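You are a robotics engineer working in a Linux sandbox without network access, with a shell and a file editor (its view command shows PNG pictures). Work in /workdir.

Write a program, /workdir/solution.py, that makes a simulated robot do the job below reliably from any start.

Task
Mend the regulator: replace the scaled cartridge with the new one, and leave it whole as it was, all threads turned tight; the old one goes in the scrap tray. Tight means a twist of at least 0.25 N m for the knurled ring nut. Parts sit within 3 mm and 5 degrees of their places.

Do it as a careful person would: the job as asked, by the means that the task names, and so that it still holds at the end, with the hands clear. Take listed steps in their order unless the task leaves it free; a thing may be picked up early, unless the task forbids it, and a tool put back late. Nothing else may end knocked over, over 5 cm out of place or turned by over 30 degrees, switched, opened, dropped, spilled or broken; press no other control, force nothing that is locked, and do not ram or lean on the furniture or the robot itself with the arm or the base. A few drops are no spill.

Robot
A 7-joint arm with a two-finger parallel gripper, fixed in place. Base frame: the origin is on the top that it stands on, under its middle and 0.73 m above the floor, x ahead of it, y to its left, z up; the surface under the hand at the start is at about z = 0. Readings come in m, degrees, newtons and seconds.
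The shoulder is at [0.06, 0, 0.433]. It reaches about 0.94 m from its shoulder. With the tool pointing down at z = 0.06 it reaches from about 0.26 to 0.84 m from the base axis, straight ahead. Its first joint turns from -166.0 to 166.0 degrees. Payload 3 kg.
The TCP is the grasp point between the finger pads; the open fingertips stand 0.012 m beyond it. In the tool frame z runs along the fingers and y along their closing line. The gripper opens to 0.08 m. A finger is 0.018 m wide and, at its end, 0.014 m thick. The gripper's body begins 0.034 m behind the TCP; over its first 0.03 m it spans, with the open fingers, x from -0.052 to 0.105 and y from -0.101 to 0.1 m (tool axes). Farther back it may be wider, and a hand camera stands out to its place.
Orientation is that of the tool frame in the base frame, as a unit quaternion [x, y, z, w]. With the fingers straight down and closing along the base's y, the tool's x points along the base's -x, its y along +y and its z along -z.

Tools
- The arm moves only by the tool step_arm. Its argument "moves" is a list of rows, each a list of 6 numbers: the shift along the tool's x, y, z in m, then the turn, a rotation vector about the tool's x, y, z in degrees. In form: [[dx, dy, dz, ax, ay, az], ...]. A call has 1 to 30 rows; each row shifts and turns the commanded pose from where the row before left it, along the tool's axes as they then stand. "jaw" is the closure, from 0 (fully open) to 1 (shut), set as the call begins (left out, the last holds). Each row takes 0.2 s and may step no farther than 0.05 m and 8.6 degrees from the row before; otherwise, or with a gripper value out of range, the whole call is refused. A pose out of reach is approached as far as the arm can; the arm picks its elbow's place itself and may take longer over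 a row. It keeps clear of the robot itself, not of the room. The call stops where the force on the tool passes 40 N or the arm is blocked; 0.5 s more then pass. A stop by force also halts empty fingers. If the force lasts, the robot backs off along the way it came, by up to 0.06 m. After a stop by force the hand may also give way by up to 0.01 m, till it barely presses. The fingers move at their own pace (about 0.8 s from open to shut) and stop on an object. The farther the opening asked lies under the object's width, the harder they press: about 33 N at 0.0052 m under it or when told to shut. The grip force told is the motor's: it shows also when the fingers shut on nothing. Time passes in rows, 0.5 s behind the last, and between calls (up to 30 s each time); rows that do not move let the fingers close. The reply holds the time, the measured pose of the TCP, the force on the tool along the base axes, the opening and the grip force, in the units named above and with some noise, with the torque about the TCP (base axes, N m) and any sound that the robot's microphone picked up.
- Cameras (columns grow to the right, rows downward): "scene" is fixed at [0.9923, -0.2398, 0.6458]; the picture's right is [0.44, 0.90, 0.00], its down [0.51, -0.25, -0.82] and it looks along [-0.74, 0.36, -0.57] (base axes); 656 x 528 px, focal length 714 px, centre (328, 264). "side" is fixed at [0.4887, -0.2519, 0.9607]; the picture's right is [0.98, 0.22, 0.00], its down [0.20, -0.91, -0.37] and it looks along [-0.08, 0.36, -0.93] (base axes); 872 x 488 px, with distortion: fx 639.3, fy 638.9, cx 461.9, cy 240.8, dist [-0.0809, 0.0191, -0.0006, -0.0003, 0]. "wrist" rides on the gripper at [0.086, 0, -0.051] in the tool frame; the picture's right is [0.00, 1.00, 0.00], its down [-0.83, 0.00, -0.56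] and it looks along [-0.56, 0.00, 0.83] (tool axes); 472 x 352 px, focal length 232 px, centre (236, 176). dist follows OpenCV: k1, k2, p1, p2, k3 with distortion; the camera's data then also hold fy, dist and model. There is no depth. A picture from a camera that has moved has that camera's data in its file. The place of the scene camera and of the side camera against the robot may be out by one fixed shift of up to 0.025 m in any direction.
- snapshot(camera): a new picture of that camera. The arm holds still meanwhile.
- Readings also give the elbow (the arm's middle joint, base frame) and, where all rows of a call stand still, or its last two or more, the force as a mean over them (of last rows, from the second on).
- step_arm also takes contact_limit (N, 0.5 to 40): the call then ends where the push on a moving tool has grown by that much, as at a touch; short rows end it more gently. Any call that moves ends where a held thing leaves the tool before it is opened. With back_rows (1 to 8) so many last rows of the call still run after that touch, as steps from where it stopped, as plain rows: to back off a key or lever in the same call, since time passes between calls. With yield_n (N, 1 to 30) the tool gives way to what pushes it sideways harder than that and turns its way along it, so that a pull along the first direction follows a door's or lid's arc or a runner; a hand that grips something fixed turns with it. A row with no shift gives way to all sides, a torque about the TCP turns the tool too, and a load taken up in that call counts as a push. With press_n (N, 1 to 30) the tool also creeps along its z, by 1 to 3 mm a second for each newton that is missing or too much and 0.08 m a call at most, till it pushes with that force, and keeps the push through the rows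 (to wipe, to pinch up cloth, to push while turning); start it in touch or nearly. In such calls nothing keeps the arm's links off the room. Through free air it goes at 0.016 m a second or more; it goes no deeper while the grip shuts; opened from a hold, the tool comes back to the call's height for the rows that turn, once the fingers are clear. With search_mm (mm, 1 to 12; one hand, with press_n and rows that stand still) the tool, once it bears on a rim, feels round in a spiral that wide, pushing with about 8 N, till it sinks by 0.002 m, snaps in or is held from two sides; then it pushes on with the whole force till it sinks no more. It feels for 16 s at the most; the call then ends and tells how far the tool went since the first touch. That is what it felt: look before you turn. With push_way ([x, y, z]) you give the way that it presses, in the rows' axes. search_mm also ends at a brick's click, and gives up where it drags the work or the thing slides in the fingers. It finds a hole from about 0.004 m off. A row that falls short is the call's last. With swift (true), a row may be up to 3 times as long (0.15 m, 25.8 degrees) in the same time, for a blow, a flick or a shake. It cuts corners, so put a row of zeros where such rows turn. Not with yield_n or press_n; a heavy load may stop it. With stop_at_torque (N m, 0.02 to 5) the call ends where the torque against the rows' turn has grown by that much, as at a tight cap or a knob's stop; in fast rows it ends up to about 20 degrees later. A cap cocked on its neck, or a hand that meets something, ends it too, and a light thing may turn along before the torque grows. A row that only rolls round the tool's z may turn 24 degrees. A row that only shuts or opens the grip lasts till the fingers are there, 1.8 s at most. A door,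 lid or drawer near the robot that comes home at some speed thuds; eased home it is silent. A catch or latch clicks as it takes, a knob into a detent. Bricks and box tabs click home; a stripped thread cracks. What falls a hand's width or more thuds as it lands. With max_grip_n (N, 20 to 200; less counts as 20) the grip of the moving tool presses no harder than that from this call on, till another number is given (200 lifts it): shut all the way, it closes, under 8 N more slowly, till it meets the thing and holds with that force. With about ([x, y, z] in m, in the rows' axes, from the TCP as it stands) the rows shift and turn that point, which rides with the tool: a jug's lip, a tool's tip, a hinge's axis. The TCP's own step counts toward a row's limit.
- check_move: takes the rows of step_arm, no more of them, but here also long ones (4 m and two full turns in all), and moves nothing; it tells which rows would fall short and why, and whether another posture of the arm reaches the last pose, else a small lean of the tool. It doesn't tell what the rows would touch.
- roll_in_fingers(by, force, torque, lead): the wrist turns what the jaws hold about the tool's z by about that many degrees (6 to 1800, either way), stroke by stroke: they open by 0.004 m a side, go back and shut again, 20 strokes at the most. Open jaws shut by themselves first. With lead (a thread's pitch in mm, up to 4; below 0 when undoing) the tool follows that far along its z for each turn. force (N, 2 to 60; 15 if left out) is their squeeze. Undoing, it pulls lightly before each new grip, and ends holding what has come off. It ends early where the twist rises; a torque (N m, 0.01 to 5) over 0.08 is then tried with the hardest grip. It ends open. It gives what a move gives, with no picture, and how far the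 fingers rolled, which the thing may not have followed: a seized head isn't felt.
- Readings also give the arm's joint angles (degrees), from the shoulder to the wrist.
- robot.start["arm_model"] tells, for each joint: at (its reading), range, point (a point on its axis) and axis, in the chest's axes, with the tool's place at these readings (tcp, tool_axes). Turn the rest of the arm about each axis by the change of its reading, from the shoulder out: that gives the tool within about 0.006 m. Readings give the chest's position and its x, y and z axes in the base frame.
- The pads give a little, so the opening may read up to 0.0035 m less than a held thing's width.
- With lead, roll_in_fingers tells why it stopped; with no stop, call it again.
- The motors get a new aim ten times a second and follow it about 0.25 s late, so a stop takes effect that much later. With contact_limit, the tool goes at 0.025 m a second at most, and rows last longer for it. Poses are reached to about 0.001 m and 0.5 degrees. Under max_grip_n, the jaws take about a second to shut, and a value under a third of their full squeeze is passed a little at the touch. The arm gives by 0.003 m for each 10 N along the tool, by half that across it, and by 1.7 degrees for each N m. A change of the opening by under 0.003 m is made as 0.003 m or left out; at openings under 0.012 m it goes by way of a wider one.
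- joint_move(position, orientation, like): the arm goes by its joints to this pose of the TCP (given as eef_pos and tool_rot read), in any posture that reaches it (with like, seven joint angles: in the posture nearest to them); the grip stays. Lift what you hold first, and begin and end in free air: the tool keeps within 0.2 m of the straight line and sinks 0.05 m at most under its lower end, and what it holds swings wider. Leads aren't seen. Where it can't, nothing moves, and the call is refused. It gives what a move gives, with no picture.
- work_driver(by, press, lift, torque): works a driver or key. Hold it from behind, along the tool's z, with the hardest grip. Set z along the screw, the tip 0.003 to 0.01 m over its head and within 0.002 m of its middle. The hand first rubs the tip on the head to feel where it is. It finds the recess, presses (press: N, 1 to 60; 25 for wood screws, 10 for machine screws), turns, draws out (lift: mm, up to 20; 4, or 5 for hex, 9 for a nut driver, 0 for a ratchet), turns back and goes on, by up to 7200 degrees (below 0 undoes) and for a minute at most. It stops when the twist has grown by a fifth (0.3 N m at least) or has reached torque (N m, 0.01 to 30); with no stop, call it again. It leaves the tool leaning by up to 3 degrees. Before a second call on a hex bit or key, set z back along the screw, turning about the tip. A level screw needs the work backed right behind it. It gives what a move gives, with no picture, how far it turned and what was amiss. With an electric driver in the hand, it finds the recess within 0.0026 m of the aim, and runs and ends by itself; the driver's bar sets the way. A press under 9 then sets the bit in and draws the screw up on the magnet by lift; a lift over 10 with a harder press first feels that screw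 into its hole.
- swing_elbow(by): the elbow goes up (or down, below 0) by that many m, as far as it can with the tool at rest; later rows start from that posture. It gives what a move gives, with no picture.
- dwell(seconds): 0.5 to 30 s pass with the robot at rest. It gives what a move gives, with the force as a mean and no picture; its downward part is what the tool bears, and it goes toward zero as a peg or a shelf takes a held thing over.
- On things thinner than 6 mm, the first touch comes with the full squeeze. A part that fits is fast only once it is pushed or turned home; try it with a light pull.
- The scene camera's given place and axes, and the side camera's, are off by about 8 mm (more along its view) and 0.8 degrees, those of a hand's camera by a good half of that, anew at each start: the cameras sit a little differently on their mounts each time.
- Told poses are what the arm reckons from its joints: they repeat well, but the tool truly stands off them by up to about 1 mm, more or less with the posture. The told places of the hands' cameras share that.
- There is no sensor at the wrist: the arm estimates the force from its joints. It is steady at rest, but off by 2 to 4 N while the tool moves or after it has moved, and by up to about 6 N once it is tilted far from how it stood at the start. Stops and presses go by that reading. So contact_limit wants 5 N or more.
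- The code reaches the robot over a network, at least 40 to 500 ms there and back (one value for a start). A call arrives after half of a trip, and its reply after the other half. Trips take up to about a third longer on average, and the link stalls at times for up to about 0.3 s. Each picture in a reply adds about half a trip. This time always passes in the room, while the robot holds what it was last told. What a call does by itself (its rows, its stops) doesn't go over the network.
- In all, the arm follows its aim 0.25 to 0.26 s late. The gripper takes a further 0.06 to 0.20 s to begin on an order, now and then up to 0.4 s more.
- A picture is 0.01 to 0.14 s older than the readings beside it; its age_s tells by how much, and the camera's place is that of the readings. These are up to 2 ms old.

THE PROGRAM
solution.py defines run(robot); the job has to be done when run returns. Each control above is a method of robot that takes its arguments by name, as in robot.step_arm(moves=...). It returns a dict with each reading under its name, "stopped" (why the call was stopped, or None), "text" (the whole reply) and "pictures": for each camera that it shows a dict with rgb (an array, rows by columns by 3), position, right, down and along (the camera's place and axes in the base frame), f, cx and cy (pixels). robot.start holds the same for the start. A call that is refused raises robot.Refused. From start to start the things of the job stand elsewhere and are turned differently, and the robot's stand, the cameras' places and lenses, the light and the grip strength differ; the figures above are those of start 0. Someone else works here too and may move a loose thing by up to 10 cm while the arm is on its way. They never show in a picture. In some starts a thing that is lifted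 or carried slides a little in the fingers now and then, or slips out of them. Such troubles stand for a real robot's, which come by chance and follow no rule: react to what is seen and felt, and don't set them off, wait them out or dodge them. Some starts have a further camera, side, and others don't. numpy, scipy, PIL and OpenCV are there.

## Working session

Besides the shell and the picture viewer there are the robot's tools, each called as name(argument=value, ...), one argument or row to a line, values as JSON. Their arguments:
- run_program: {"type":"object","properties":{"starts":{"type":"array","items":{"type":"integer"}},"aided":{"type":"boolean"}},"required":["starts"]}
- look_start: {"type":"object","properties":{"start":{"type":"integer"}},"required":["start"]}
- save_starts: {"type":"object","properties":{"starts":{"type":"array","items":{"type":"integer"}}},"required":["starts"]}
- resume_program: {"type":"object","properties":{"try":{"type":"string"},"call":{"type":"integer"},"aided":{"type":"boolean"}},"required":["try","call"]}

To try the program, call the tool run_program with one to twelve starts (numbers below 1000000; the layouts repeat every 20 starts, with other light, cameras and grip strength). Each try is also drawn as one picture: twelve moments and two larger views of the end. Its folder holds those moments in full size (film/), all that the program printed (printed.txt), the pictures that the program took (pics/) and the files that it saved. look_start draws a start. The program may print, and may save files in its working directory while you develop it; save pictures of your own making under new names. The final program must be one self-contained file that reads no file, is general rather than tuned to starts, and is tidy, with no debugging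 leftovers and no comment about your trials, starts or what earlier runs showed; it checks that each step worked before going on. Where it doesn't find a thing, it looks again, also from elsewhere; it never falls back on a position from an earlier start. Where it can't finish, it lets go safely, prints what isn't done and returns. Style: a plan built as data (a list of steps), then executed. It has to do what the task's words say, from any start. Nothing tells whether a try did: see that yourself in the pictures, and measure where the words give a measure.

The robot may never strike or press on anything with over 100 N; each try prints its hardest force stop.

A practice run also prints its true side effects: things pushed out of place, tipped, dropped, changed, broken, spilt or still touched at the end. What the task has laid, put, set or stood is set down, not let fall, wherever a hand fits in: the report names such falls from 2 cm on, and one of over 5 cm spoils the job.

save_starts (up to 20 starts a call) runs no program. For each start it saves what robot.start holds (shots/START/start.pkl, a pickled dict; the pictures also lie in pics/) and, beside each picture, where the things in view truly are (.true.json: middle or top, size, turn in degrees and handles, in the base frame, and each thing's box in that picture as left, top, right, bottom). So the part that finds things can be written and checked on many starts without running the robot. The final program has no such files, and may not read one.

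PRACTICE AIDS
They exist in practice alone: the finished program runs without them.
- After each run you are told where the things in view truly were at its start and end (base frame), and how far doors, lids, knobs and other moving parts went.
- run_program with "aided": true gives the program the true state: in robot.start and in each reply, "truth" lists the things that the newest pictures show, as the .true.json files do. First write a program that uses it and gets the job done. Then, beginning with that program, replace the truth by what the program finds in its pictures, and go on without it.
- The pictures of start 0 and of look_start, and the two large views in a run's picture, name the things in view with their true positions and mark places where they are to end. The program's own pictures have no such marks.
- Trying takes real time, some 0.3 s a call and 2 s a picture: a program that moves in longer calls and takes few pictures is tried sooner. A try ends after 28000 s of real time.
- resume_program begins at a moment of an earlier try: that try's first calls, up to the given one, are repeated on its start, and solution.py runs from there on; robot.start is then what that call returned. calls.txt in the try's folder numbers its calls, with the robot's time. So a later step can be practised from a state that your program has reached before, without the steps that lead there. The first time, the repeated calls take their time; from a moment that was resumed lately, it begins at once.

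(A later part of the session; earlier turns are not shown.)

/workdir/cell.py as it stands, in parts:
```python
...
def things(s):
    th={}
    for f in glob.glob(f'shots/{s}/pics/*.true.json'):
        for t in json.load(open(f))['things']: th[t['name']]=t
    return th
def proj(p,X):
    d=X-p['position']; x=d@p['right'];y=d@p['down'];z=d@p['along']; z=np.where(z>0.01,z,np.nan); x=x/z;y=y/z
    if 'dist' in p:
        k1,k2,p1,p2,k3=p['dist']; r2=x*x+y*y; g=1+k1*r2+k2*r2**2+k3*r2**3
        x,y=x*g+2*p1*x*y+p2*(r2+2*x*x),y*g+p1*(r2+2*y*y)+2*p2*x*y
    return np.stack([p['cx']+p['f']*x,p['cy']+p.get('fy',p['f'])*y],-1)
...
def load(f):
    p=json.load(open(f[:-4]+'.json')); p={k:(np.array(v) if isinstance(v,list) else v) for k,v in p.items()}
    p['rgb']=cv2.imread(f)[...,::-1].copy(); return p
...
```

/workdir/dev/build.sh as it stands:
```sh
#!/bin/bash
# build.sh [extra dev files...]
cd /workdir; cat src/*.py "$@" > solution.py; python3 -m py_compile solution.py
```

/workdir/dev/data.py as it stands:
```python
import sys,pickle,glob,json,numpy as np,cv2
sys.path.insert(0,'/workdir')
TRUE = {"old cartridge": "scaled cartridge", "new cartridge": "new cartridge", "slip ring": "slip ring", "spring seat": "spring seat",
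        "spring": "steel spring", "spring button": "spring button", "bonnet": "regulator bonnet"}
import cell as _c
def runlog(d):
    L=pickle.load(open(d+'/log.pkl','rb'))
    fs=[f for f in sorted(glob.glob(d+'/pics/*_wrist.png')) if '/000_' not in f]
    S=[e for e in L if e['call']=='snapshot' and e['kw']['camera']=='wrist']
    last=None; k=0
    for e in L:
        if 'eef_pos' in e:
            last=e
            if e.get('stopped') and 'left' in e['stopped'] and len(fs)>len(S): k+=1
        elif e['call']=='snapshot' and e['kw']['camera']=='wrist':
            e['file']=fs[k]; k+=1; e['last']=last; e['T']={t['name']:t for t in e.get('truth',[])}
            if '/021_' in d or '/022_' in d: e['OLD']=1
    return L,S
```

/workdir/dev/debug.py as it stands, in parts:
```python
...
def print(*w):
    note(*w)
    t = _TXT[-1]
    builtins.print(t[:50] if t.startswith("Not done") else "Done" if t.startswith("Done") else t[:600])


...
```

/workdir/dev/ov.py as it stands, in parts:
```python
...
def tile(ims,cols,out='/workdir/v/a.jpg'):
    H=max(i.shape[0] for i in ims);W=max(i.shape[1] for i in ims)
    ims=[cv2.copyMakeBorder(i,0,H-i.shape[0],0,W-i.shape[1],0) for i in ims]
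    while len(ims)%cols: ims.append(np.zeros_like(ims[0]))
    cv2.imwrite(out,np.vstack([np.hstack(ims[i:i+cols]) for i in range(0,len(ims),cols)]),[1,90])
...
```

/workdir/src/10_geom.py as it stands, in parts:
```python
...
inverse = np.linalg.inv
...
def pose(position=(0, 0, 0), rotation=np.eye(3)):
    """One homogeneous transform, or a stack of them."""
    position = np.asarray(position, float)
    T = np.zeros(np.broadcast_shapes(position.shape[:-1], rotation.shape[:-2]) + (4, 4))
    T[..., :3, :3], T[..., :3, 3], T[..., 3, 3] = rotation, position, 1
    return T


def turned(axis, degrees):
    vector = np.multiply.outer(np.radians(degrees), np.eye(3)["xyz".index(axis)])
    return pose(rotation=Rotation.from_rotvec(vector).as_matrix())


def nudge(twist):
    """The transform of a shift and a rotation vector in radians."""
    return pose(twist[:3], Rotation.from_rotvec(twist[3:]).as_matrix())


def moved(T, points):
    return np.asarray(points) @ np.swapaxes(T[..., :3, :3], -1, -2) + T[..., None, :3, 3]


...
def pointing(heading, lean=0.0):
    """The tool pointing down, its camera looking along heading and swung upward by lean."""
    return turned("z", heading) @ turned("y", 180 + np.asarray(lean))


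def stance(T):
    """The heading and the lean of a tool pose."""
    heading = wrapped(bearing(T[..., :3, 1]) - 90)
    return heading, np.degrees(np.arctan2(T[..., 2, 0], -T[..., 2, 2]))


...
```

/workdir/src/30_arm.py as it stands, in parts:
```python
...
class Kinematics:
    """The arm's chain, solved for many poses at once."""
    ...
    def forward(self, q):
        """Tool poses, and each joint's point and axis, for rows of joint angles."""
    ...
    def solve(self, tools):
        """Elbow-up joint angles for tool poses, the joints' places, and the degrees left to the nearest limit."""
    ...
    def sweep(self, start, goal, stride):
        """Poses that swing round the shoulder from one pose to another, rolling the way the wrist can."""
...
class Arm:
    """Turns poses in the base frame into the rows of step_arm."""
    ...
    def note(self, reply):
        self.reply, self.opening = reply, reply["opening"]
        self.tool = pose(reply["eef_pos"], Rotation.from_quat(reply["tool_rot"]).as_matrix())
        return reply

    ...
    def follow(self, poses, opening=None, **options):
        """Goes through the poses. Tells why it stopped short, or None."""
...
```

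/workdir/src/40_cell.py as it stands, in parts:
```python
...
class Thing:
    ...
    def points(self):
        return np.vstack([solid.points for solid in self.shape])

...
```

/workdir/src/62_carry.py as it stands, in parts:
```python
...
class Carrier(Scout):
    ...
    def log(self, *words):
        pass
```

```bash
cd /workdir && grep -v "slide 0.0\|locate True" runs/024_start0/log.txt | cut -c1-200 | sed -n 1,70p; cat > dev/j.py <<'E'
import sys,pickle,glob,numpy as np; np.set_printoptions(suppress=True,linewidth=200)
for f in sorted(glob.glob('/workdir/src/[01]*.py')): exec(open(f).read())
L=pickle.load(open(glob.glob(f'/workdir/runs/{sys.argv[1]}')[0]+'/log.pkl','rb'))
a,b=int(sys.argv[2]),int(sys.argv[3])
for e in L:
    if not a<=e['n']<=b or 'eef_pos' not in e: continue
    T=pose(e['eef_pos'],Rotation.from_quat(e['tool_rot']).as_matrix())
    print(e['n'],e['call'][:5],len(e['kw'].get('moves',[])),np.round(e['eef_pos'],3),np.round(stance(T)),np.round(e['joint angles']),np.round(e['elbow'],2),(e['stopped'] or '')[:70],'OOR' if 'out of reach' in e['text'] else '')
E
python3 dev/j.py 024_start0 195 230
```

```text
      2 search 2 True regulator [0.71 1.61 1.  ] [506.1  58.8   2.2] tilt 0.0 cpu 2
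      4 search 1 True leaflet [0.78 1.1  0.77] [361.5 282.1   2.2] tilt 0.0 cpu 1
    4 found bench leaflet [0.78 1.1  0.77] [361.5 282.1   2.2] tilt 0.0
      15 calibrate regulator 0.9145484045429962 [500.5  55.1   0.8] tilt 0.0 [-0.0021  0.0012 -0.0047]
      15 search 6 True leaflet [0.74 1.81 0.38] [356.5 286.4   0.8] tilt 0.0 cpu 2
      15 search 6 True tray [0.76 2.41 0.47] [236.7 131.5   0.8] tilt 0.0 cpu 3
    15 found bench tray [0.76 2.41 0.47] [236.7 131.5   0.8] tilt 0.0
      15 search 6 True new cartridge [0.91 1.72 0.84] [607.7 183.7   1.6] tilt 0.4 cpu 6
      21 search 3 True new cartridge [0.8  1.26 1.  ] [608.8 185.1   1.9] tilt 0.2 cpu 5
    21 found bench new cartridge [0.8  1.26 1.  ] [608.7 185.1   0.8] tilt 0.0
survey call 21 t 49 cpu 22 [14, 36, 4, 119, -7, 25, -73]
unscrew call 63 t 171 cpu 0 [33, 47, -8, 105, -29, 81, -22]
    63 grip bonnet [45. -0.] -> bench [45. -0.] [ 0.501 -0.065  0.053] cpu 0.4
   74 down 0.0 [ 0.3 -0.3]
move bonnet bench call 77 t 196 cpu 2 [-1, 26, -5, 144, 12, 10, -62]
    77 grip spring button [-60.  -0.] -> bench [-60.  -0.] [0.48  0.175 0.016] cpu 0.5
   88 down -0.2 [-0.1 -0.2]
move spring button bench call 91 t 219 cpu 2 [32, 34, -5, 140, 22, 7, 65]
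    91 grip spring [-45.  -0.] -> bench [-45.  -0.] [ 0.601 -0.065  0.024] cpu 0.5
   102 down -0.3 [-0.2  0.4]
move spring bench call 105 t 241 cpu 2 [6, 40, -11, 123, 20, 19, 24]
    105 grip spring seat [-45.  -0.] -> bench [-45.  -0.] [ 0.401 -0.065  0.019] cpu 0.6
   116 down -0.2 [ 0.1 -0.6]
move spring seat bench call 119 t 262 cpu 2 [-10, 29, 6, 157, 32, -6, 9]
    119 grip slip ring [-30.  -0.] -> bench [-30.  -0.] [0.38  0.175 0.014] cpu 0.6
   130 down 0.2 [ 0.6 -0.4]
move slip ring bench call 133 t 285 cpu 2 [30, 30, 4, 154, 23, -5, 41]
    133 grip old cartridge [30. 22.] -> tray [30. 22.] [0.251 0.136 0.07 ] cpu 1.9
   144 down 0.0 [0.8 0. ]
move old cartridge tray call 147 t 310 cpu 4 [37, 10, -1, 168, 5, 24, 0]
    147 grip new cartridge [15. -0.] -> regulator [12. -0.] [0.501 0.055 0.099] cpu 0.5
   158 down 0.2 [0.7 0.1]
move new cartridge regulator call 161 t 332 cpu 2 [17, 18, -8, 147, 9, 16, -11]
    161 grip slip ring [-15.  -0.] -> regulator [-15.   0.] [0.501 0.055 0.092] cpu 0.5
   163 ('slip ring', 'regulator') setback something has been moved
      171 search 2 True old cartridge [0.98 2.22 1.  ] [253.2 140.3   5.8] tilt 5.9 cpu 4
      176 search 2 True old cartridge [0.78 1.43 1.  ] [254.5 135.8   5.1] tilt 1.2 cpu 4
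    176 found tray old cartridge [0.78 1.43 1.  ] [254.5 135.8   5.1] tilt 1.2
    178 grip slip ring [150.  -0.] -> regulator [150.  -0.] [0.5   0.055 0.092] cpu 0.5
   189 down -0.3 [0.1 0.4]
move slip ring regulator call 192 t 402 cpu 13 [113, -50, -115, 140, -76, 46, -93]
    192 grip spring seat [135.  -0.] -> regulator [135.   0.] [0.5   0.056 0.101] cpu 0.4
   203 down -0.4 [0.6 0.1]
move spring seat regulator call 206 t 424 cpu 2 [113, -46, -115, 140, -73, 43, -79]
    206 grip spring [135.  -0.] -> regulator [135.   0.] [0.501 0.056 0.118] cpu 0.4
   217 down 0.2 [0.4 0.3]
move spring regulator call 220 t 445 cpu 2 [111, -45, -112, 141, -70, 44, -81]
    220 grip spring button [-60.  -0.] -> regulator [-60.  -0.] [0.501 0.056 0.144] cpu 0.4
   222 ('spring button', 'regulator') setback the arm stopped on its way: out of reach
    226 grip spring button [-60.  -0.] -> regulator [-60.  -0.] [0.502 0.055 0.144] cpu 0.4
   227 ('spring button', 'regulator') setback the arm stopped on its way: out of reach
    231 grip spring button [-60.  -0.] -> regulator [-60.  -0.] [0.502 0.055 0.144] cpu 0.4
   232 ('spring button', 'regulator') setback the arm stopped on its way: out of reach
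    236 grip spring button [-60.  -0.] -> regulator [-60.  -0.] [0.501 0.056 0.144] cpu 0.4
   237 ('spring button', 'regulator') setback the arm stopped on its way: out of reach
    241 grip spring button [-60.  -0.] -> regulator [-60.  -0.] [0.501 0.056 0.144] cpu 0.4
   242 ('spring button', 'regulator') setback the arm stopped on its way: out of reach
    246 grip spring button [-60.  -0.] -> regulator [-60.  -0.] [0.501 0.055 0.144] cpu 0.4
   247 ('spring button', 'regulator') setback the arm stopped on its way: out of reach
    251 grip spring button [-60.  -0.] -> regulator [-60.  -0.] [0.501 0.056 0.144] cpu 0.4
   252 ('spring button', 'regulator') setback the arm stopped on its way: out of reach
    256 grip spring button [-60.  -0.] -> regulator [-60.  -0.] [0.501 0.056 0.144] cpu 0.4
   257 ('spring button', 'regulator') setback the arm stopped on its way: out of reach
    261 grip spring button [-60.  -0.] -> regulator [-60.  -0.] [0.501 0.056 0.144] cpu 0.4
   262 ('spring button', 'regulator') setback the arm stopped on its way: out of reach
    266 grip spring button [-60.  -0.] -> regulator [-60.  -0.] [0.501 0.056 0.144] cpu 0.4
   267 ('spring button', 'regulator') setback the arm stopped on its way: out of reach
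    271 grip spring button [-60.  -0.] -> regulator [-60.  -0.] [0.502 0.056 0.144] cpu 0.4
   272 ('spring button', 'regulator') setback the arm stopped on its way: out of reach
    276 grip spring button [-60.  -0.] -> regulator [-60.  -0.] [0.501 0.056 0.144] cpu 0.4
195 step_ 12 [ 0.4   -0.065  0.02 ] [135.   0.] [ 102.  -58. -138.  142. -107.   37.  -76.] [ 0.18 -0.28  0.55]  
196 step_ 1 [ 0.4   -0.065  0.019] [135.   0.] [ 102.  -58. -138.  142. -107.   37.  -76.] [ 0.18 -0.28  0.55]  
198 step_ 10 [ 0.4   -0.065  0.069] [135.   0.] [  98.  -50. -131.  148.  -99.   36.  -80.] [ 0.16 -0.27  0.59]  
200 step_ 13 [0.5   0.056 0.154] [135.   0.] [ 113.  -47. -115.  140.  -74.   44.  -79.] [ 0.23 -0.2   0.62]  
202 step_ 1 [0.5   0.056 0.154] [135.   0.] [ 113.  -47. -115.  140.  -74.   44.  -79.] [ 0.23 -0.2   0.62]  
203 step_ 15 [0.501 0.056 0.101] [135.   0.] [ 120.  -52. -125.  137.  -82.   41.  -74.] [ 0.26 -0.21  0.59] stopped in row 15: the force on the tool changed by as much as was ask 
204 step_ 1 [0.501 0.056 0.101] [135.   0.] [ 120.  -52. -125.  137.  -82.   41.  -74.] [ 0.26 -0.21  0.59]  
205 step_ 4 [0.5   0.056 0.156] [135.   0.] [ 113.  -46. -115.  140.  -73.   43.  -79.] [ 0.23 -0.2   0.63]  
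207 step_ 6 [ 0.601 -0.065  0.078] [135.  -0.] [ 118.  -61. -129.  117.  -75.   45.  -97.] [ 0.26 -0.24  0.54]  
209 step_ 12 [ 0.601 -0.064  0.024] [135.  -0.] [ 122.  -67. -134.  112.  -80.   43.  -95.] [ 0.28 -0.24  0.5 ]  
210 step_ 1 [ 0.601 -0.064  0.023] [135.  -0.] [ 122.  -67. -134.  112.  -80.   43.  -94.] [ 0.28 -0.24  0.5 ]  
212 step_ 11 [ 0.601 -0.064  0.073] [135.  -0.] [ 118.  -62. -129.  117.  -75.   45.  -96.] [ 0.26 -0.24  0.54]  
214 step_ 14 [0.501 0.056 0.167] [135.  -0.] [ 112.  -45. -113.  141.  -70.   43.  -81.] [ 0.22 -0.2   0.64]  
216 step_ 1 [0.501 0.056 0.167] [135.  -0.] [ 112.  -45. -113.  141.  -70.   43.  -81.] [ 0.22 -0.2   0.64]  
217 step_ 14 [0.501 0.056 0.118] [135.  -0.] [ 118.  -50. -122.  138.  -78.   41.  -76.] [ 0.25 -0.2   0.6 ] stopped in row 14: the force on the tool changed by as much as was ask 
218 step_ 1 [0.501 0.056 0.118] [135.  -0.] [ 118.  -50. -122.  138.  -78.   41.  -76.] [ 0.25 -0.2   0.6 ]  
219 step_ 4 [0.501 0.056 0.173] [135.  -0.] [ 111.  -45. -112.  141.  -70.   44.  -81.] [ 0.22 -0.2   0.64]  
221 step_ 30 [0.48  0.176 0.139] [-60.  -0.] [ 157.  -29. -142.  141.  -49.   23.  118.] [ 0.27 -0.04  0.68]  
222 step_ 3 [0.481 0.174 0.112] [-60.   0.] [ 164.  -32. -150.  139.  -51.   20.  119.] [ 0.29 -0.02  0.66]  OOR
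223 step_ 1 [0.481 0.174 0.112] [-60.   0.] [ 164.  -32. -150.  139.  -51.   20.  119.] [ 0.29 -0.02  0.66]  
224 step_ 4 [0.48  0.174 0.133] [-60.   0.] [ 157.  -30. -143.  140.  -50.   23.  118.] [ 0.28 -0.04  0.67]  
225 step_ 5 [0.502 0.056 0.193] [-75.   0.] [ 134.  -18. -132.  146.  -31.   25.  104.] [ 0.21 -0.06  0.72]  
227 step_ 5 [0.489 0.146 0.102] [-63.   0.] [ 164.  -33. -154.  139.  -50.   18.  118.] [ 0.29 -0.03  0.66]  OOR
228 step_ 1 [0.489 0.146 0.102] [-63.   0.] [ 164.  -33. -154.  139.  -50.   18.  118.] [ 0.29 -0.03  0.66]  
229 step_ 5 [0.488 0.146 0.122] [-63.   0.] [ 157.  -31. -146.  140.  -51.   21.  118.] [ 0.28 -0.05  0.67]  
230 step_ 4 [0.502 0.056 0.192] [-75.   0.] [ 134.  -18. -132.  146.  -32.   25.  105.] [ 0.21 -0.07  0.72]  
```

```bash
cd /workdir && cat runs/024_start5/log.txt | cut -c1-200 | head -20; python3 dev/j.py 024_start5 0 30; python3 - <<'E'
import pickle
L=pickle.load(open('runs/024_start5/log.pkl','rb'))
print(L[19]['text'])
L=pickle.load(open('runs/024_start0/log.pkl','rb'))
print(L[221]['text'])
E
```

```text
      2 search 2 True regulator [0.8  1.81 0.46] [198.2 248.5   3.7] tilt 0.0 cpu 2
      4 search 1 True leaflet [0.98 0.68 0.55] [426.3 308.1   3.7] tilt 0.0 cpu 0
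    4 found bench leaflet [0.98 0.68 0.55] [426.3 308.1   3.7] tilt 0.0
      13 calibrate regulator 0.9370294318959617 [204.6 249.5   0.5] tilt 0.0 [-0.0048  0.0011  0.0092]
      13 search 5 True leaflet [0.77 1.03 0.43] [427.2 310.2   0.5] tilt 0.0 cpu 2
      13 search 5 True tray [0.7  2.36 1.  ] [2.649e+02 5.148e+02 5.000e-01] tilt 0.0 cpu 2
    13 found bench tray [0.7  2.36 1.  ] [2.649e+02 5.148e+02 5.000e-01] tilt 0.0
      13 search 5 True new cartridge [0.96 1.91 0.95] [344.7  83.1   0.5] tilt 0.8 cpu 7
   STOP 20 stopped in row 25: the arm was blocked (forearm on something [0.3686, 0.0688, 0.3857] 0.0799
   20 () setback the arm stopped on its way: stopped in row 25: the arm was b
survey call 22 t 72 cpu 17 [61, -59, -46, 154, -30, 77, -83]
(self, action)(*arguments):
         ~~~~~~~~~~~~~~~~~~~~~^^^^^^^^^^^^
  File "solution.py", line 1106, in survey
    self.find_regulator(regulator)
    ~~~~~~~~~~~~~~~~~~~^^^^^^^^^^^
  File "solution.py", line 1127, in find_regulator
    pictures, ahead = [self.eyes.picture(self.arm.reply)], bearing(self.arm.tool[:3, 3])
                       ~~~~~~~~~~~~~~~~~^^^^^^^^^^^^^^^^
  File "solution.py", line 940, in picture
1 step_ 8 [0.275 0.29  0.45 ] [47. 15.] [ 54. -24.  -2. 139.   1.  81.   6.] [ 0.03 -0.05  0.76]  
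3 step_ 4 [0.21  0.262 0.386] [52. 30.] [ 57. -21.   1. 145.   4.  86.   5.] [ 0.04 -0.03  0.76]  
5 step_ 23 [0.324 0.23  0.318] [171.   0.] [  74.  -30.  -36.  162.  -24.   46. -112.] [ 0.08 -0.11  0.74]  
7 step_ 10 [0.25  0.313 0.251] [-129.    0.] [  99.  -14.  -44.  162.  -19.   30. -159.] [ 0.12 -0.01  0.75]  
9 step_ 30 [0.28  0.311 0.351] [50. 56.] [ 59.  14.  -6. 116.   3. 106.   2.] [0.15 0.13 0.72]  
10 step_ 9 [0.282 0.31  0.17 ] [37. 60.] [ 58.  36. -10. 115.  15.  90.   2.] [0.2  0.21 0.64]  
12 step_ 5 [0.239 0.344 0.171] [66. 60.] [ 67.  37.  -4. 112.  -1.  91.  -3.] [0.16 0.23 0.64]  
14 step_ 30 [0.367 0.107 0.122] [-127.  -15.] [  50.   17.  -25.  159.    1.   19. -208.] [0.19 0.1  0.71]  
15 step_ 1 [0.367 0.107 0.121] [-127.  -15.] [  50.   17.  -25.  159.    1.   19. -208.] [0.19 0.1  0.71]  
17 step_ 30 [0.357 0.091 0.146] [28. 13.] [ 94.  25. -62. 159.  47.  32. -42.] [0.12 0.17 0.7 ]  
18 step_ 5 [0.356 0.09  0.127] [14. 15.] [ 87.  30. -56. 156.  55.  36. -36.] [0.14 0.19 0.68]  
20 step_ 30 [0.369 0.069 0.386] [124.  -8.] [ 61. -57. -51. 158. -34.  71. -83.] [ 0.   -0.24  0.65] stopped in row 25: the arm was blocked (forearm on something outside); 
21 step_ 1 [0.369 0.069 0.386] [124.  -8.] [ 61. -57. -51. 158. -34.  71. -83.] [ 0.   -0.24  0.65]  
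22 step_ 8 [0.368 0.068 0.426] [124.  -8.] [ 61. -59. -46. 154. -30.  77. -83.] [-0.   -0.24  0.65]  
time_s: 69.0
eef_pos: [0.3686, 0.0688, 0.3857]
tool_rot: [0.88, -0.47, -0.064, -0.035]
force: [-2.1, 1.8, -1.6]
moment: [-0.23, -0.24, -0.06]
opening: 0.0799
grasp_force: 0.1
joint angles: [61.4, -57.2, -50.7, 158.1, -34.4, 71.0, -82.8]
elbow: [0.002, -0.2387, 0.6481]
joints allow a turn about the tool's z of: [290.0, -150.0]
the forearm leant on something, up to 80 N
chest position: [0.0001, -0.0001, 0.433]
chest axes: [[1.0, 0.0, 0.0], [0.0, 1.0, 0.0], [0.0, 0.0, 1.0]]
hardest press of base, trunk or arm so far: 77 N
stops so far: 1
stopped in row 25: the arm was blocked (forearm on something outside); the commanded pose is now the measured one
time_s: 453.0
eef_pos: [0.481, 0.1744, 0.1121]
tool_rot: [0.499, 0.867, 0.0, -0.003]
force: [-0.7, 0.4, -1.0]
moment: [-0.04, -0.16, 0.01]
opening: 0.0432
grasp_force: 0.0
joint angles: [163.5, -32.2, -149.6, 138.8, -50.6, 20.1, 118.6]
elbow: [0.291, -0.025, 0.663]
out of reach, approached as far as the arm can: row 1 (row 1: joint 1, 7 at its end (1 is at the shoulder); short by 0.008 m and 0.0 degrees)
joints allow a turn about the tool's z of: [0.0, -340.0]
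chest position: [-0.0, -0.0, 0.4331]
chest axes: [[1.0, 0.0, 0.0], [0.0, 1.0, 0.0], [0.0, 0.0, 1.0]]
```

View /workdir/runs/024_start5/film.png

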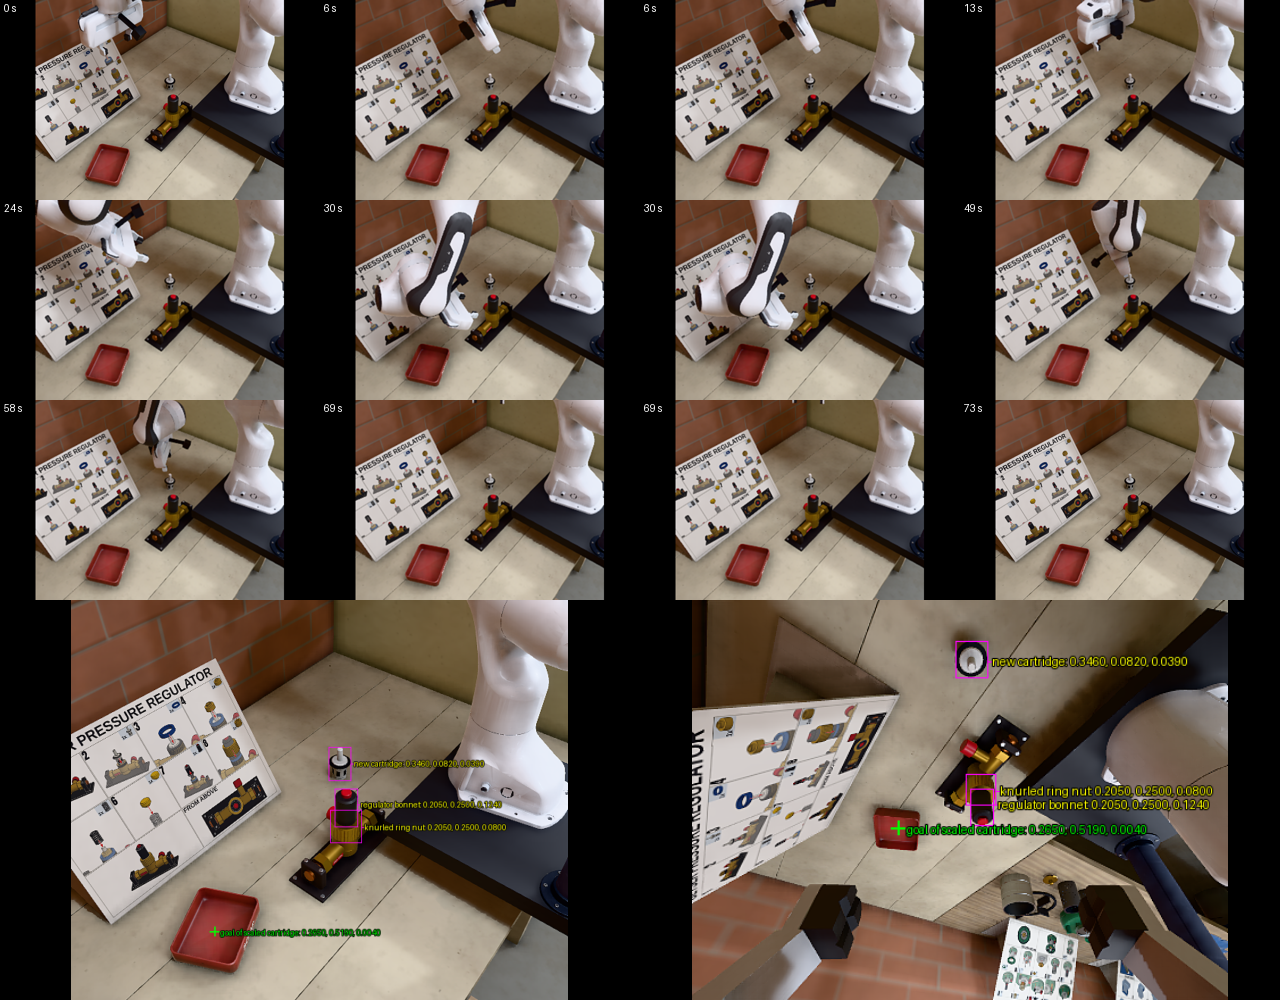

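```bash
cd /workdir && cat > dev/ik.py <<'E'
import sys,pickle,glob,numpy as np; np.set_printoptions(suppress=True,linewidth=200)
for f in sorted(glob.glob('/workdir/src/[0123]*.py')): exec(open(f).read())
st=pickle.load(open('/workdir/shots/0/start.pkl','rb')); K=Kinematics(st)
def calls(pat):
    out=[]
    for d in sorted(glob.glob('/workdir/runs/'+pat)):
        L=[e for e in pickle.load(open(d+'/log.pkl','rb')) if 'eef_pos' in e]
        for a,b in zip(L,L[1:]):
            if b['call']=='step_arm' and not b['stopped'] and 'out of reach' not in b['text'] and len(b['kw']['moves'])>2: out.append((d[-10:],a,b))
    return out
def sim(q,rows,W=np.ones(7),lam=1e-4,wr=1.):
    q=np.radians(q)[None]; T=K.forward(q)[0][0]; tr=[]
    for r in rows:
        T=T@nudge(np.r_[r[:3],np.radians(r[3:])])
        for _ in range(4):
            F,p,a=K.forward(q)
            err=np.r_[T[:3,3]-F[0,:3,3],wr*Rotation.from_matrix(T[:3,:3]@F[0,:3,:3].T).as_rotvec()]
            J=np.c_[np.cross(a[0],F[0,:3,3]-p[0]),wr*a[0]].T
            q=q+W*(J.T@np.linalg.solve((J*W)@J.T+lam*np.eye(6),err))
        tr.append(np.degrees(q[0]))
    return np.array(tr)
if __name__=='__main__':
    print(np.degrees(K.low),np.degrees(K.high)); print(K.points.round(3))
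    R=[]
    for d,a,b in calls('02[34]*'):
        tr=sim(a['joint angles'],b['kw']['moves']); q=np.array(b['joint angles'])
        R.append((abs(tr[-1,2]-q[2]),d,b['n'],len(tr),np.round(a['joint angles']),tr[-1].round(),q.round(),'j4max',tr[:,3].max().round(),'j6min',tr[:,5].min().round(), abs(q[2]-a['joint angles'][2])))
    e=np.array([r[0] for r in R]); print(len(R),np.percentile(e,[50,75,90,95,99]),np.percentile([r[-1] for r in R],[50,75,90,95,99]))
    for r in sorted(R,key=lambda r:-r[0])[:30]: print(*r[1:-1])
E
OMP_NUM_THREADS=1 python3 dev/ik.py
```

```text
[-164.  -99. -164.    6. -164.  -33. -209.] [164.  99. 164. 174. 164. 179. 119.]
[[ 0.06   0.     0.433]
 [ 0.06   0.     0.433]
 [ 0.002 -0.044  0.74 ]
 [ 0.064  0.006  0.76 ]
 [ 0.35   0.237  0.621]
 [ 0.35   0.237  0.621]
 [ 0.419  0.292  0.514]]
753 [0.26456727 0.60863679 1.13450836 1.71296063 3.4593523 ] [ 3.7    9.1   16.58  20.6   33.384]
024_start5 14 30 [ 67.  37.  -4. 112.  -1.  91.  -3.] [  63.   20.  -34.  158.   14.   20. -218.] [  50.   17.  -25.  159.    1.   19. -208.] j4max 169.0 j6min 11.0
023_start3 225 14 [ -25.   25.   13.  150.  -48.    7. -101.] [ -48.   -8.   66.  155.   14.   29. -130.] [ -41.   -6.   58.  155.   11.   28. -128.] j4max 158.0 j6min 11.0
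024_start9 231 14 [ -1.  25.   6. 152. -34.   5. -82.] [-18.  11.  42. 140. -14.  33. -85.] [-13.  10.  37. 140. -12.  32. -86.] j4max 158.0 j6min 9.0
023_start3 10 6 [ 28.   5.  -8. 155.   2.  20.  58.] [ 30.   8.  -8. 155.   5.  17.  79.] [ 35.   8. -13. 155.   7.  16.  77.] j4max 155.0 j6min 17.0
024_start1 9 30 [  60.   15.    2.  144.   -2.   22. -145.] [ 91.   7. -21. 152.   6.  22.  59.] [ 87.   6. -17. 153.   5.  21.  61.] j4max 152.0 j6min 22.0
024_start8 284 14 [-55.  22.  -1. 158. -10.  -1. -31.] [-55. -10.  21. 163.   7.  27. -25.] [-51. -10.  18. 163.   6.  27. -24.] j4max 163.0 j6min 4.0
024_start8 88 16 [-47.  22.  -0. 157.  29.   1. -91.] [-14.   0. -21. 163.   1.  17.   9.] [-18.   1. -17. 162.   1.  17.   9.] j4max 163.0 j6min 6.0
024_start0 249 5 [ 164.  -33. -154.  139.  -51.   18.  119.] [ 161.  -30. -150.  140.  -47.   20.  116.] [ 157.  -31. -147.  140.  -51.   21.  119.] j4max 140.0 j6min 18.0
024_start1 10 4 [ 87.   6. -17. 153.   5.  21.  61.] [ 87.  10. -16. 152.   9.  18.  65.] [ 91.  10. -19. 152.  11.  18.  64.] j4max 153.0 j6min 18.0
024_start0 254 5 [ 164.  -33. -154.  138.  -51.   18.  119.] [ 161.  -30. -150.  140.  -47.   20.  116.] [ 157.  -31. -146.  140.  -51.   21.  119.] j4max 140.0 j6min 18.0
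024_start0 239 5 [ 164.  -33. -154.  138.  -50.   18.  118.] [ 161.  -30. -150.  140.  -47.   20.  116.] [ 157.  -31. -147.  140.  -51.   21.  118.] j4max 140.0 j6min 18.0
024_start0 274 5 [ 164.  -33. -154.  139.  -50.   18.  119.] [ 161.  -30. -150.  140.  -47.   20.  116.] [ 157.  -31. -146.  140.  -51.   22.  119.] j4max 140.0 j6min 19.0
024_start0 229 5 [ 164.  -33. -154.  139.  -50.   18.  118.] [ 161.  -30. -150.  140.  -46.   20.  116.] [ 157.  -31. -146.  140.  -51.   21.  118.] j4max 140.0 j6min 18.0
024_start0 244 5 [ 164.  -33. -154.  139.  -50.   18.  118.] [ 161.  -30. -150.  140.  -46.   20.  115.] [ 157.  -31. -147.  140.  -50.   21.  118.] j4max 140.0 j6min 18.0
024_start0 264 5 [ 164.  -33. -154.  139.  -51.   18.  119.] [ 161.  -30. -150.  140.  -47.   20.  116.] [ 157.  -31. -147.  140.  -51.   21.  119.] j4max 140.0 j6min 18.0
023_start3 295 8 [ 10.  50.  23. 104. -39.  92.  -4.] [-17. -10.  34. 149.  -2.  52. -28.] [-14.  -9.  31. 149.  -3.  52. -27.] j4max 149.0 j6min 52.0
024_start1 228 14 [ 34.  26.   8. 149. -33.   7. -16.] [ 20.   1.  45. 150.  -2.  29. -24.] [ 24.   1.  41. 150.  -2.  30. -24.] j4max 155.0 j6min 11.0
024_start0 259 5 [ 164.  -33. -154.  139.  -50.   18.  118.] [ 160.  -30. -150.  140.  -46.   20.  115.] [ 157.  -31. -147.  140.  -50.   21.  118.] j4max 140.0 j6min 18.0
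024_start0 279 5 [ 164.  -33. -154.  139.  -50.   18.  119.] [ 161.  -30. -150.  140.  -47.   19.  116.] [ 157.  -31. -147.  140.  -51.   21.  118.] j4max 140.0 j6min 18.0
024_start0 234 5 [ 164.  -33. -154.  139.  -50.   18.  119.] [ 160.  -30. -150.  140.  -47.   19.  116.] [ 157.  -31. -147.  140.  -51.   21.  119.] j4max 140.0 j6min 18.0
024_start0 224 4 [ 164.  -32. -150.  139.  -51.   20.  119.] [ 160.  -29. -146.  140.  -47.   22.  116.] [ 157.  -30. -143.  140.  -50.   23.  118.] j4max 140.0 j6min 21.0
024_start0 269 5 [ 164.  -33. -154.  138.  -51.   18.  119.] [ 160.  -30. -150.  140.  -47.   19.  116.] [ 157.  -31. -147.  140.  -51.   21.  119.] j4max 140.0 j6min 18.0
024_start8 342 8 [-31.  43.  14. 114. -34.  84.  -6.] [-49. -17.  15. 157.  -6.  52. -32.] [-46. -16.  12. 156.  -7.  52. -31.] j4max 157.0 j6min 52.0
024_start1 5 10 [ 74. -20.  -9. 145.  -1.  69.   9.] [ 75.   9. -13. 154.   7.  18. -62.] [ 72.   9. -10. 153.   6.  18. -62.] j4max 154.0 j6min 18.0
024_start5 10 9 [ 59.  14.  -6. 116.   3. 106.   2.] [ 56.  36.  -7. 115.  14.  90.   3.] [ 58.  36. -10. 115.  15.  90.   2.] j4max 117.0 j6min 90.0
024_start1 7 13 [ 72.   9. -10. 153.   6.  18. -62.] [  57.   15.    5.  144.   -3.   22. -144.] [  60.   15.    2.  144.   -2.   22. -145.] j4max 153.0 j6min 18.0
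023_start3 9 30 [   3.   13.    8.  148.   -6.   19. -147.] [ 30.   5. -10. 155.   2.  20.  58.] [ 28.   5.  -8. 155.   2.  20.  58.] j4max 155.0 j6min 20.0
024_start0 78 22 [ -1.  26.  -5. 144.  12.  10. -62.] [ 31.  11. -22. 148.  10.  23.  60.] [ 29.  10. -20. 148.  10.  22.  60.] j4max 148.0 j6min 14.0
023_start3 218 10 [ -36.    8.   47.  155.  -17.   20. -123.] [ -28.   25.   16.  150.  -49.    9. -100.] [ -26.   24.   14.  150.  -46.    8. -102.] j4max 158.0 j6min 9.0
024_start0 9 30 [   6.   16.   -0.  141.    0.   22. -152.] [ 42.   9. -28. 150.  11.  22.  50.] [ 44.   9. -30. 150.  11.  23.  50.] j4max 150.0 j6min 22.0
```

```bash
cd /workdir && cat cell.py; cat > v/walls.py <<'E'
exec(open('/workdir/dev/ov.py').read())
ims=[]
for s in range(20):
    f=f'/workdir/shots/{s}/pics/000_scene.png'
    if not glob.glob(f): f=glob.glob(f'/workdir/shots/{s}/**/*scene.png',recursive=True)[0]
    p=cell.load(f); T={t['name']:t for t in json.load(open(f[:-4]+'.true.json'))} if isinstance(json.load(open(f[:-4]+'.true.json')),list) else None
    T=cell.things(s); b=T['regulator bonnet']; G=pose((*b['centre'][:2],0))@turned('z',b['yaw'])
    im=np.ascontiguousarray(p['rgb'][...,::-1]).astype(np.uint8)
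    for a,c in (((-.75,.49,0),(.59,.49,0)),((.59,.49,0),(.59,-.31,0)),((.59,.49,0),(.59,.49,.5)),((-.75,-.31,0),(.59,-.31,0)),((-.75,-.31,0),(-.75,.49,0))):
        P=moved(G,np.linspace(a,c,40)); 
        for X in P:
            if (X-p['position'])@p['along']>.05: cv2.circle(im,tuple(int(v) for v in np.ravel(cell.proj(p,X))),3,(0,255,0),-1)
    o,a=np.array(p['position']),np.array(p['along']); hit=o-a*o[2]/a[2]
    print(s,'robot in reg',moved(inverse(G),[(0,0,0)])[0][:2].round(2),'yaw',b['yaw'],'reg',np.round(b['centre'][:2],2),'scene hit',moved(inverse(G),[hit])[0][:2].round(2))
    ims.append(cv2.resize(im,(328,264),interpolation=cv2.INTER_AREA))
tile(ims,5)
E
OMP_NUM_THREADS=1 python3 v/walls.py
```

```text
import pickle,json,glob,numpy as np,cv2
def things(s):
    th={}
    for f in glob.glob(f'shots/{s}/pics/*.true.json'):
        for t in json.load(open(f))['things']: th[t['name']]=t
    return th
def proj(p,X):
    d=X-p['position']; x=d@p['right'];y=d@p['down'];z=d@p['along']; z=np.where(z>0.01,z,np.nan); x=x/z;y=y/z
    if 'dist' in p:
        k1,k2,p1,p2,k3=p['dist']; r2=x*x+y*y; g=1+k1*r2+k2*r2**2+k3*r2**3
        x,y=x*g+2*p1*x*y+p2*(r2+2*x*x),y*g+p1*(r2+2*y*y)+2*p2*x*y
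    return np.stack([p['cx']+p['f']*x,p['cy']+p.get('fy',p['f'])*y],-1)
def rot(a): a=np.radians(a); return np.array([[np.cos(a),-np.sin(a),0],[np.sin(a),np.cos(a),0],[0,0,1]])
if __name__=='__main__':
    gx,gy=np.meshgrid(np.arange(-0.9,0.8,0.002),np.arange(0.7,-0.7,-0.002)); G=np.stack([gx,gy,0*gx],-1)
    st=[]
    for s in range(20):
        th=things(s); b=th['regulator bonnet']; c=np.array(b['centre'])*[1,1,0]; R=rot(b['yaw'])
        loc=lambda x:(R.T@(np.array(x)-c))[:2].round(3)
        l=th.get('regulator leaflet')
        print(s,'robot',loc([0,0,0]),-b['yaw'],'cart',loc(th['new cartridge']['centre']),'tray',loc(th['scrap']['top']),th['scrap']['yaw']-b['yaw'],'leaf',(loc(l['centre']),l['yaw']-b['yaw']) if l else '')
        d=pickle.load(open(f'shots/{s}/start.pkl','rb'))
        for cam in d['pictures']:
            p=d['pictures'][cam]; uv=np.nan_to_num(proj(p,G@R.T+c),nan=-9).astype(np.float32)
            im=cv2.remap(p['rgb'],uv[...,0],uv[...,1],cv2.INTER_LINEAR); st.append(im)
    st=np.array(st); ok=st.max(-1)>0
    out=np.zeros(st.shape[1:],np.uint8)
    for r in range(0,out.shape[0],50):
        a=np.where(ok[:,r:r+50,:,None],st[:,r:r+50].astype(np.float32),np.nan)
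        out[r:r+50]=np.nan_to_num(np.nanmedian(a,0))
    out=out[...,::-1].copy()
    for x in np.arange(-0.8,0.8,0.2): cv2.putText(out,'%.1f'%x,(int((x+.9)/.002),690),0,0.4,(0,255,255)); cv2.line(out,(int((x+.9)/.002),670),(int((x+.9)/.002),700),(0,255,255))
    for y in np.arange(-0.6,0.7,0.2): cv2.putText(out,'%.1f'%y,(0,int((.7-y)/.002)),0,0.4,(0,255,255)); cv2.line(out,(0,int((.7-y)/.002)),(30,int((.7-y)/.002)),(0,255,255))
    gx,gy=np.meshgrid(np.arange(-0.35,0.35,0.002),np.arange(0.35,-0.35,-0.002)); G=np.stack([gx,gy,0*gx+0.1],-1)
    pl=[]
    for s in (0,6):
        p=pickle.load(open(f'shots/{s}/start.pkl','rb'))['pictures']['scene']; uv=np.nan_to_num(proj(p,G),nan=-9).astype(np.float32)
        im=cv2.remap(p['rgb'],uv[...,0],uv[...,1],cv2.INTER_LINEAR)[...,::-1].copy()
        for k in range(25,350,50): im[k,::4]=255; im[::4,k]=255
        pl.append(im[:350,:350])
    cv2.imwrite('v/a.jpg',np.hstack([out[:700],np.vstack(pl)]))
def load(f):
    p=json.load(open(f[:-4]+'.json')); p={k:(np.array(v) if isinstance(v,list) else v) for k,v in p.items()}
    p['rgb']=cv2.imread(f)[...,::-1].copy(); return p
def ray(p,uv):
    x=np.array([(uv[0]-p['cx'])/p['f'],(uv[1]-p['cy'])/p.get('fy',p['f'])])
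    if 'dist' in p: x=cv2.undistortPoints(x.reshape(1,1,2),np.eye(3),np.array(p['dist']))[0,0]
    d=p['right']*x[0]+p['down']*x[1]+p['along']; return d/np.linalg.norm(d)
def tri(obs):
    A=np.zeros((3,3));b=np.zeros(3)
    for p,uv in obs:
        d=ray(p,uv);M=np.eye(3)-np.outer(d,d);A+=M;b+=M@p['position']
    return np.linalg.solve(A,b)
0 robot in reg [-0.5  -0.06] yaw 0.0 reg [0.5  0.06] scene hit [-0.35  0.12]
1 robot in reg [-0.45 -0.11] yaw 45.0 reg [0.24 0.39] scene hit [-0.26  0.11]
2 robot in reg [-0.5  -0.06] yaw 0.0 reg [0.5  0.06] scene hit [-0.25  0.14]
3 robot in reg [-0.45 -0.1 ] yaw 0.0 reg [0.45 0.1 ] scene hit [-0.28  0.17]
4 robot in reg [-0.4  -0.15] yaw -45.0 reg [ 0.39 -0.17] scene hit [-0.24  0.04]
5 robot in reg [ 0.25 -0.21] yaw -90.0 reg [0.2  0.25] scene hit [0.09 0.14]
6 robot in reg [-0.5  -0.15] yaw 45.0 reg [0.24 0.46] scene hit [-0.23  0.04]
7 robot in reg [-0.5  -0.06] yaw 0.0 reg [0.5  0.06] scene hit [0.07 0.05]
8 robot in reg [-0.4 -0.1] yaw -45.0 reg [ 0.36 -0.21] scene hit [-0.23 -0.21]
9 robot in reg [-0.5 -0.2] yaw 0.0 reg [0.5 0.2] scene hit [-0.24  0.19]
10 robot in reg [-0.5  -0.15] yaw 45.0 reg [0.24 0.46] scene hit [-0.27  0.22]
11 robot in reg [-0.5 -0.1] yaw 0.0 reg [0.5 0.1] scene hit [0.13 0.13]
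12 robot in reg [-0.45 -0.05] yaw -90.0 reg [ 0.06 -0.45] scene hit [0.18 0.19]
13 robot in reg [-0.5  -0.06] yaw 0.0 reg [0.5  0.06] scene hit [0.1  0.16]
14 robot in reg [ 0.4  -0.16] yaw -90.0 reg [0.16 0.4 ] scene hit [-0.26  0.04]
15 robot in reg [-0.35 -0.05] yaw -45.0 reg [ 0.29 -0.21] scene hit [0.37 0.23]
16 robot in reg [ 0.25 -0.21] yaw -90.0 reg [0.2  0.25] scene hit [0.01 0.19]
17 robot in reg [ 0.25 -0.21] yaw -90.0 reg [0.2  0.25] scene hit [0.07 0.09]
18 robot in reg [-0.5  -0.21] yaw 45.0 reg [0.21 0.5 ] scene hit [-0.21  0.18]
19 robot in reg [ 0.4  -0.16] yaw -90.0 reg [0.16 0.4 ] scene hit [0.07 0.16]
```

View /workdir/v/a.jpg

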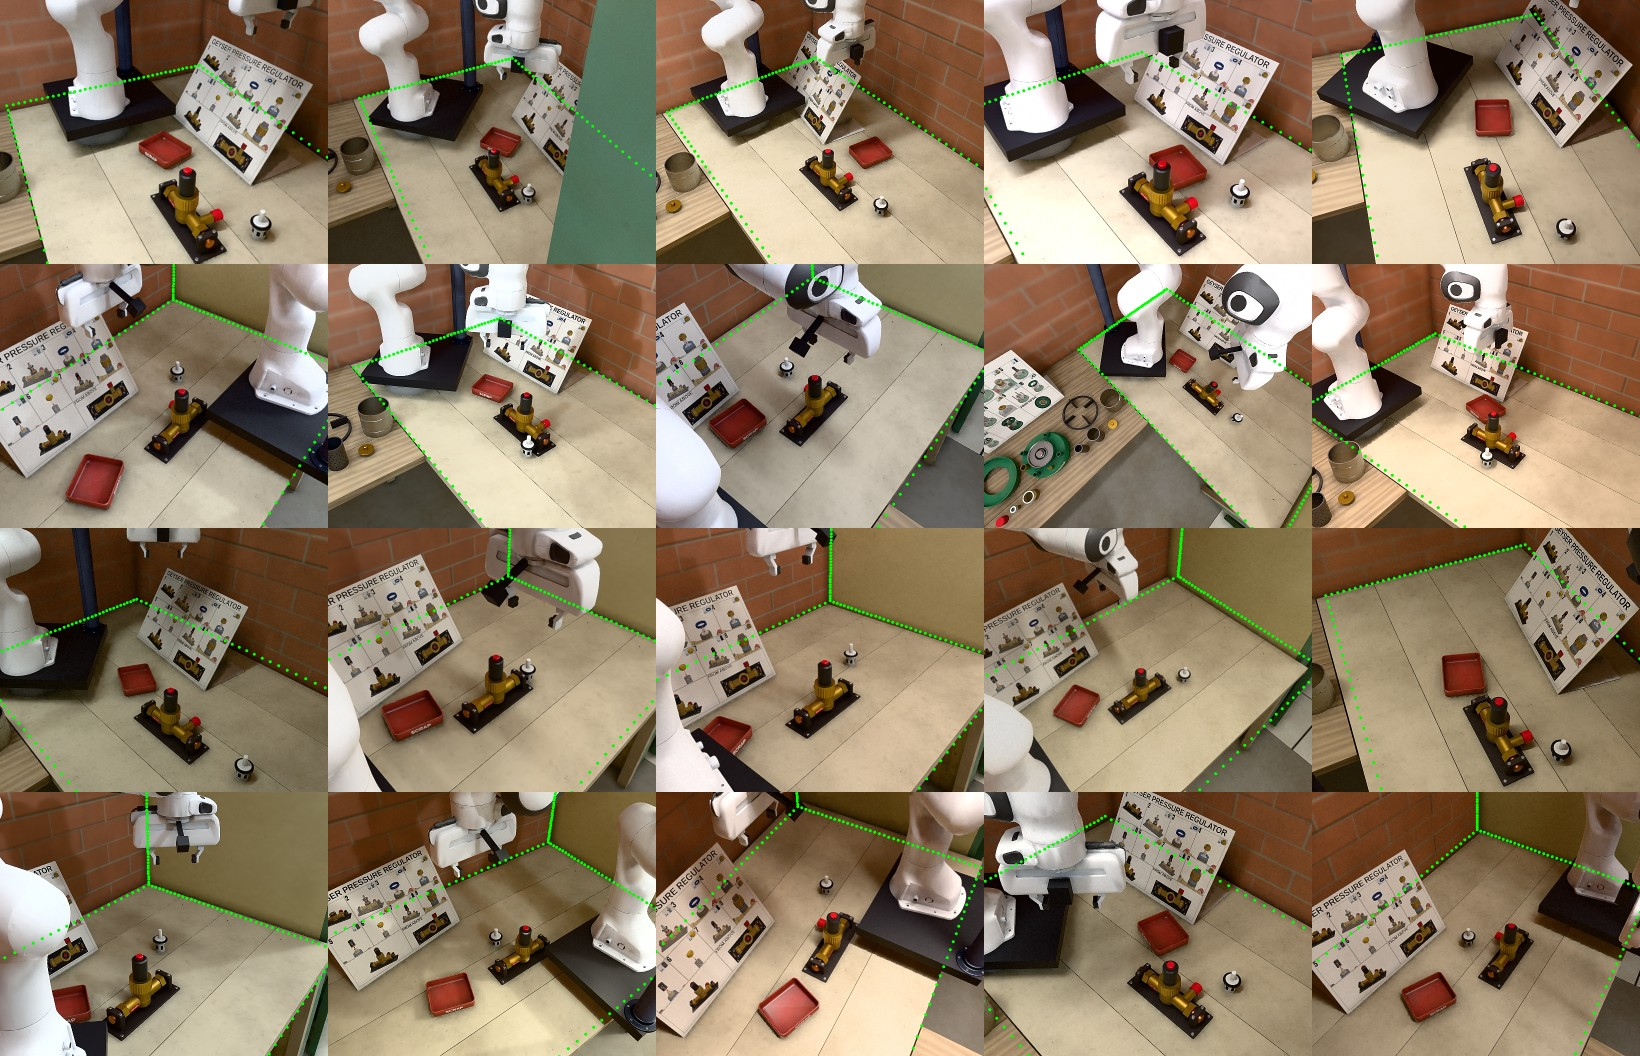

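```bash
cd /workdir
cat > dev/t_elbow.py <<'E'


def run(robot):
    arm, K = Arm(robot), Kinematics(robot.start)
    def show(w):
        r = arm.reply
        print(w, r["time_s"], np.round(r["joint angles"]).astype(int), np.round(r["elbow"], 3), ((arm.tool - arm.aim)[:3, 3] * 1e3).round(1), r["stopped"])
    for p, h in (((.5, .1, .3), -120), ((.45, -.1, .25), 100), ((.42, .1, .26), -100), ((.45, -.15, .32), 100), ((.36, .1, .25), -60), ((.55, -.1, .2), 140), ((.5,0,.4), -100)):
        arm.follow(K.sweep(arm.aim, pose(p) @ pointing(h), 0.045)); show("go   ")
        arm.note(robot.swing_elbow(by=0.3)); show("swing")
        print([l for l in arm.reply["text"].split("\n") if "elbow" in l and not l.startswith("elbow:")])
E
dev/build.sh dev/t_elbow.py
```

```text
(no output)
```

run_program(
  starts=[0],
)

```text
start 0: the program ran to its end; ended at 49 s after 15 calls; force stops 0; side effects: none; picture: runs/025_start0/film.png
truly, at the start (base frame, m): new cartridge middle [0.608, 0.185, 0.039], turned -19.0 degrees; regulator bonnet middle [0.5, 0.055, 0.124], turned 0.0 degrees; knurled ring nut middle [0.5, 0.055, 0.08], turned 0.0 degrees; scrap top [0.237, 0.132, 0.004], turned 16.0 degrees; regulator leaflet middle [0.255, 0.358, 0.133], turned 2.0 degrees
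truly, at the end (base frame, m): new cartridge middle [0.608, 0.185, 0.039], turned -19.0 degrees; regulator bonnet middle [0.5, 0.055, 0.124], turned 0.0 degrees; knurled ring nut middle [0.5, 0.055, 0.08], turned 0.0 degrees; scrap top [0.237, 0.132, 0.004], turned 16.0 degrees
go    4.4 [-58 -14  73 145  20  41 118] [0.101 0.084 0.746] [-0.5  0.2 -0.1] None
swing 5.3 [-58 -14  72 145  20  41 118] [0.101 0.084 0.746] [-0.5  0.1 -0.3] None
[]
go    11.9 [ -40   -5   27  156    5   29 -118] [ 0.119 -0.001  0.754] [-0.3  0.4  0.4] None
swing 12.8 [ -40   -5   27  156    5   29 -118] [ 0.119 -0.001  0.754] [-0.2  0.3  0.6] None
[]
go    18.7 [-49 -27  72 158  44  40  85] [0.039 0.145 0.725] [-0.2  0.3  0.3] None
swing 20.0 [-31 -16  51 160  24  32  99] [0.062 0.073 0.751] [-0.1  0.3  0.3] None
[]
go    26.0 [ -19  -12   -2  151    0   42 -121] [ 0.071 -0.007  0.759] [-0.7  0.5  0.1] None
swing 26.9 [ -19  -12   -2  151    0   42 -121] [ 0.071 -0.007  0.759] [-0.5  0.5  0.1] None
[]
go    31.8 [-19 -24  47 169  34  32  56] [0.004 0.083 0.744] [-0.2  0.2  0.4] None
swing 33.6 [ 14 -19   6 171   4  28  76] [0.034 0.002 0.759] [-0.2  0.2  0.1] None
[]
go    39.5 [  -4   16   -7  137    4   27 -155] [ 0.226 -0.022  0.714] [-0.3 -0.5  0.1] None
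swing 40.4 [  -4   16   -7  137    4   27 -154] [ 0.225 -0.022  0.714] [-0.5 -0.2  0.2] None
[]
go    48.1 [  4 -16  -4 141  -2  55 101] [ 0.05  -0.006  0.759] [-0.2  0.4  0.4] None
swing 49.0 [  4 -16  -4 141  -2  55 101] [ 0.05  -0.006  0.759] [-0.2  0.4  0.3] None
[]
```

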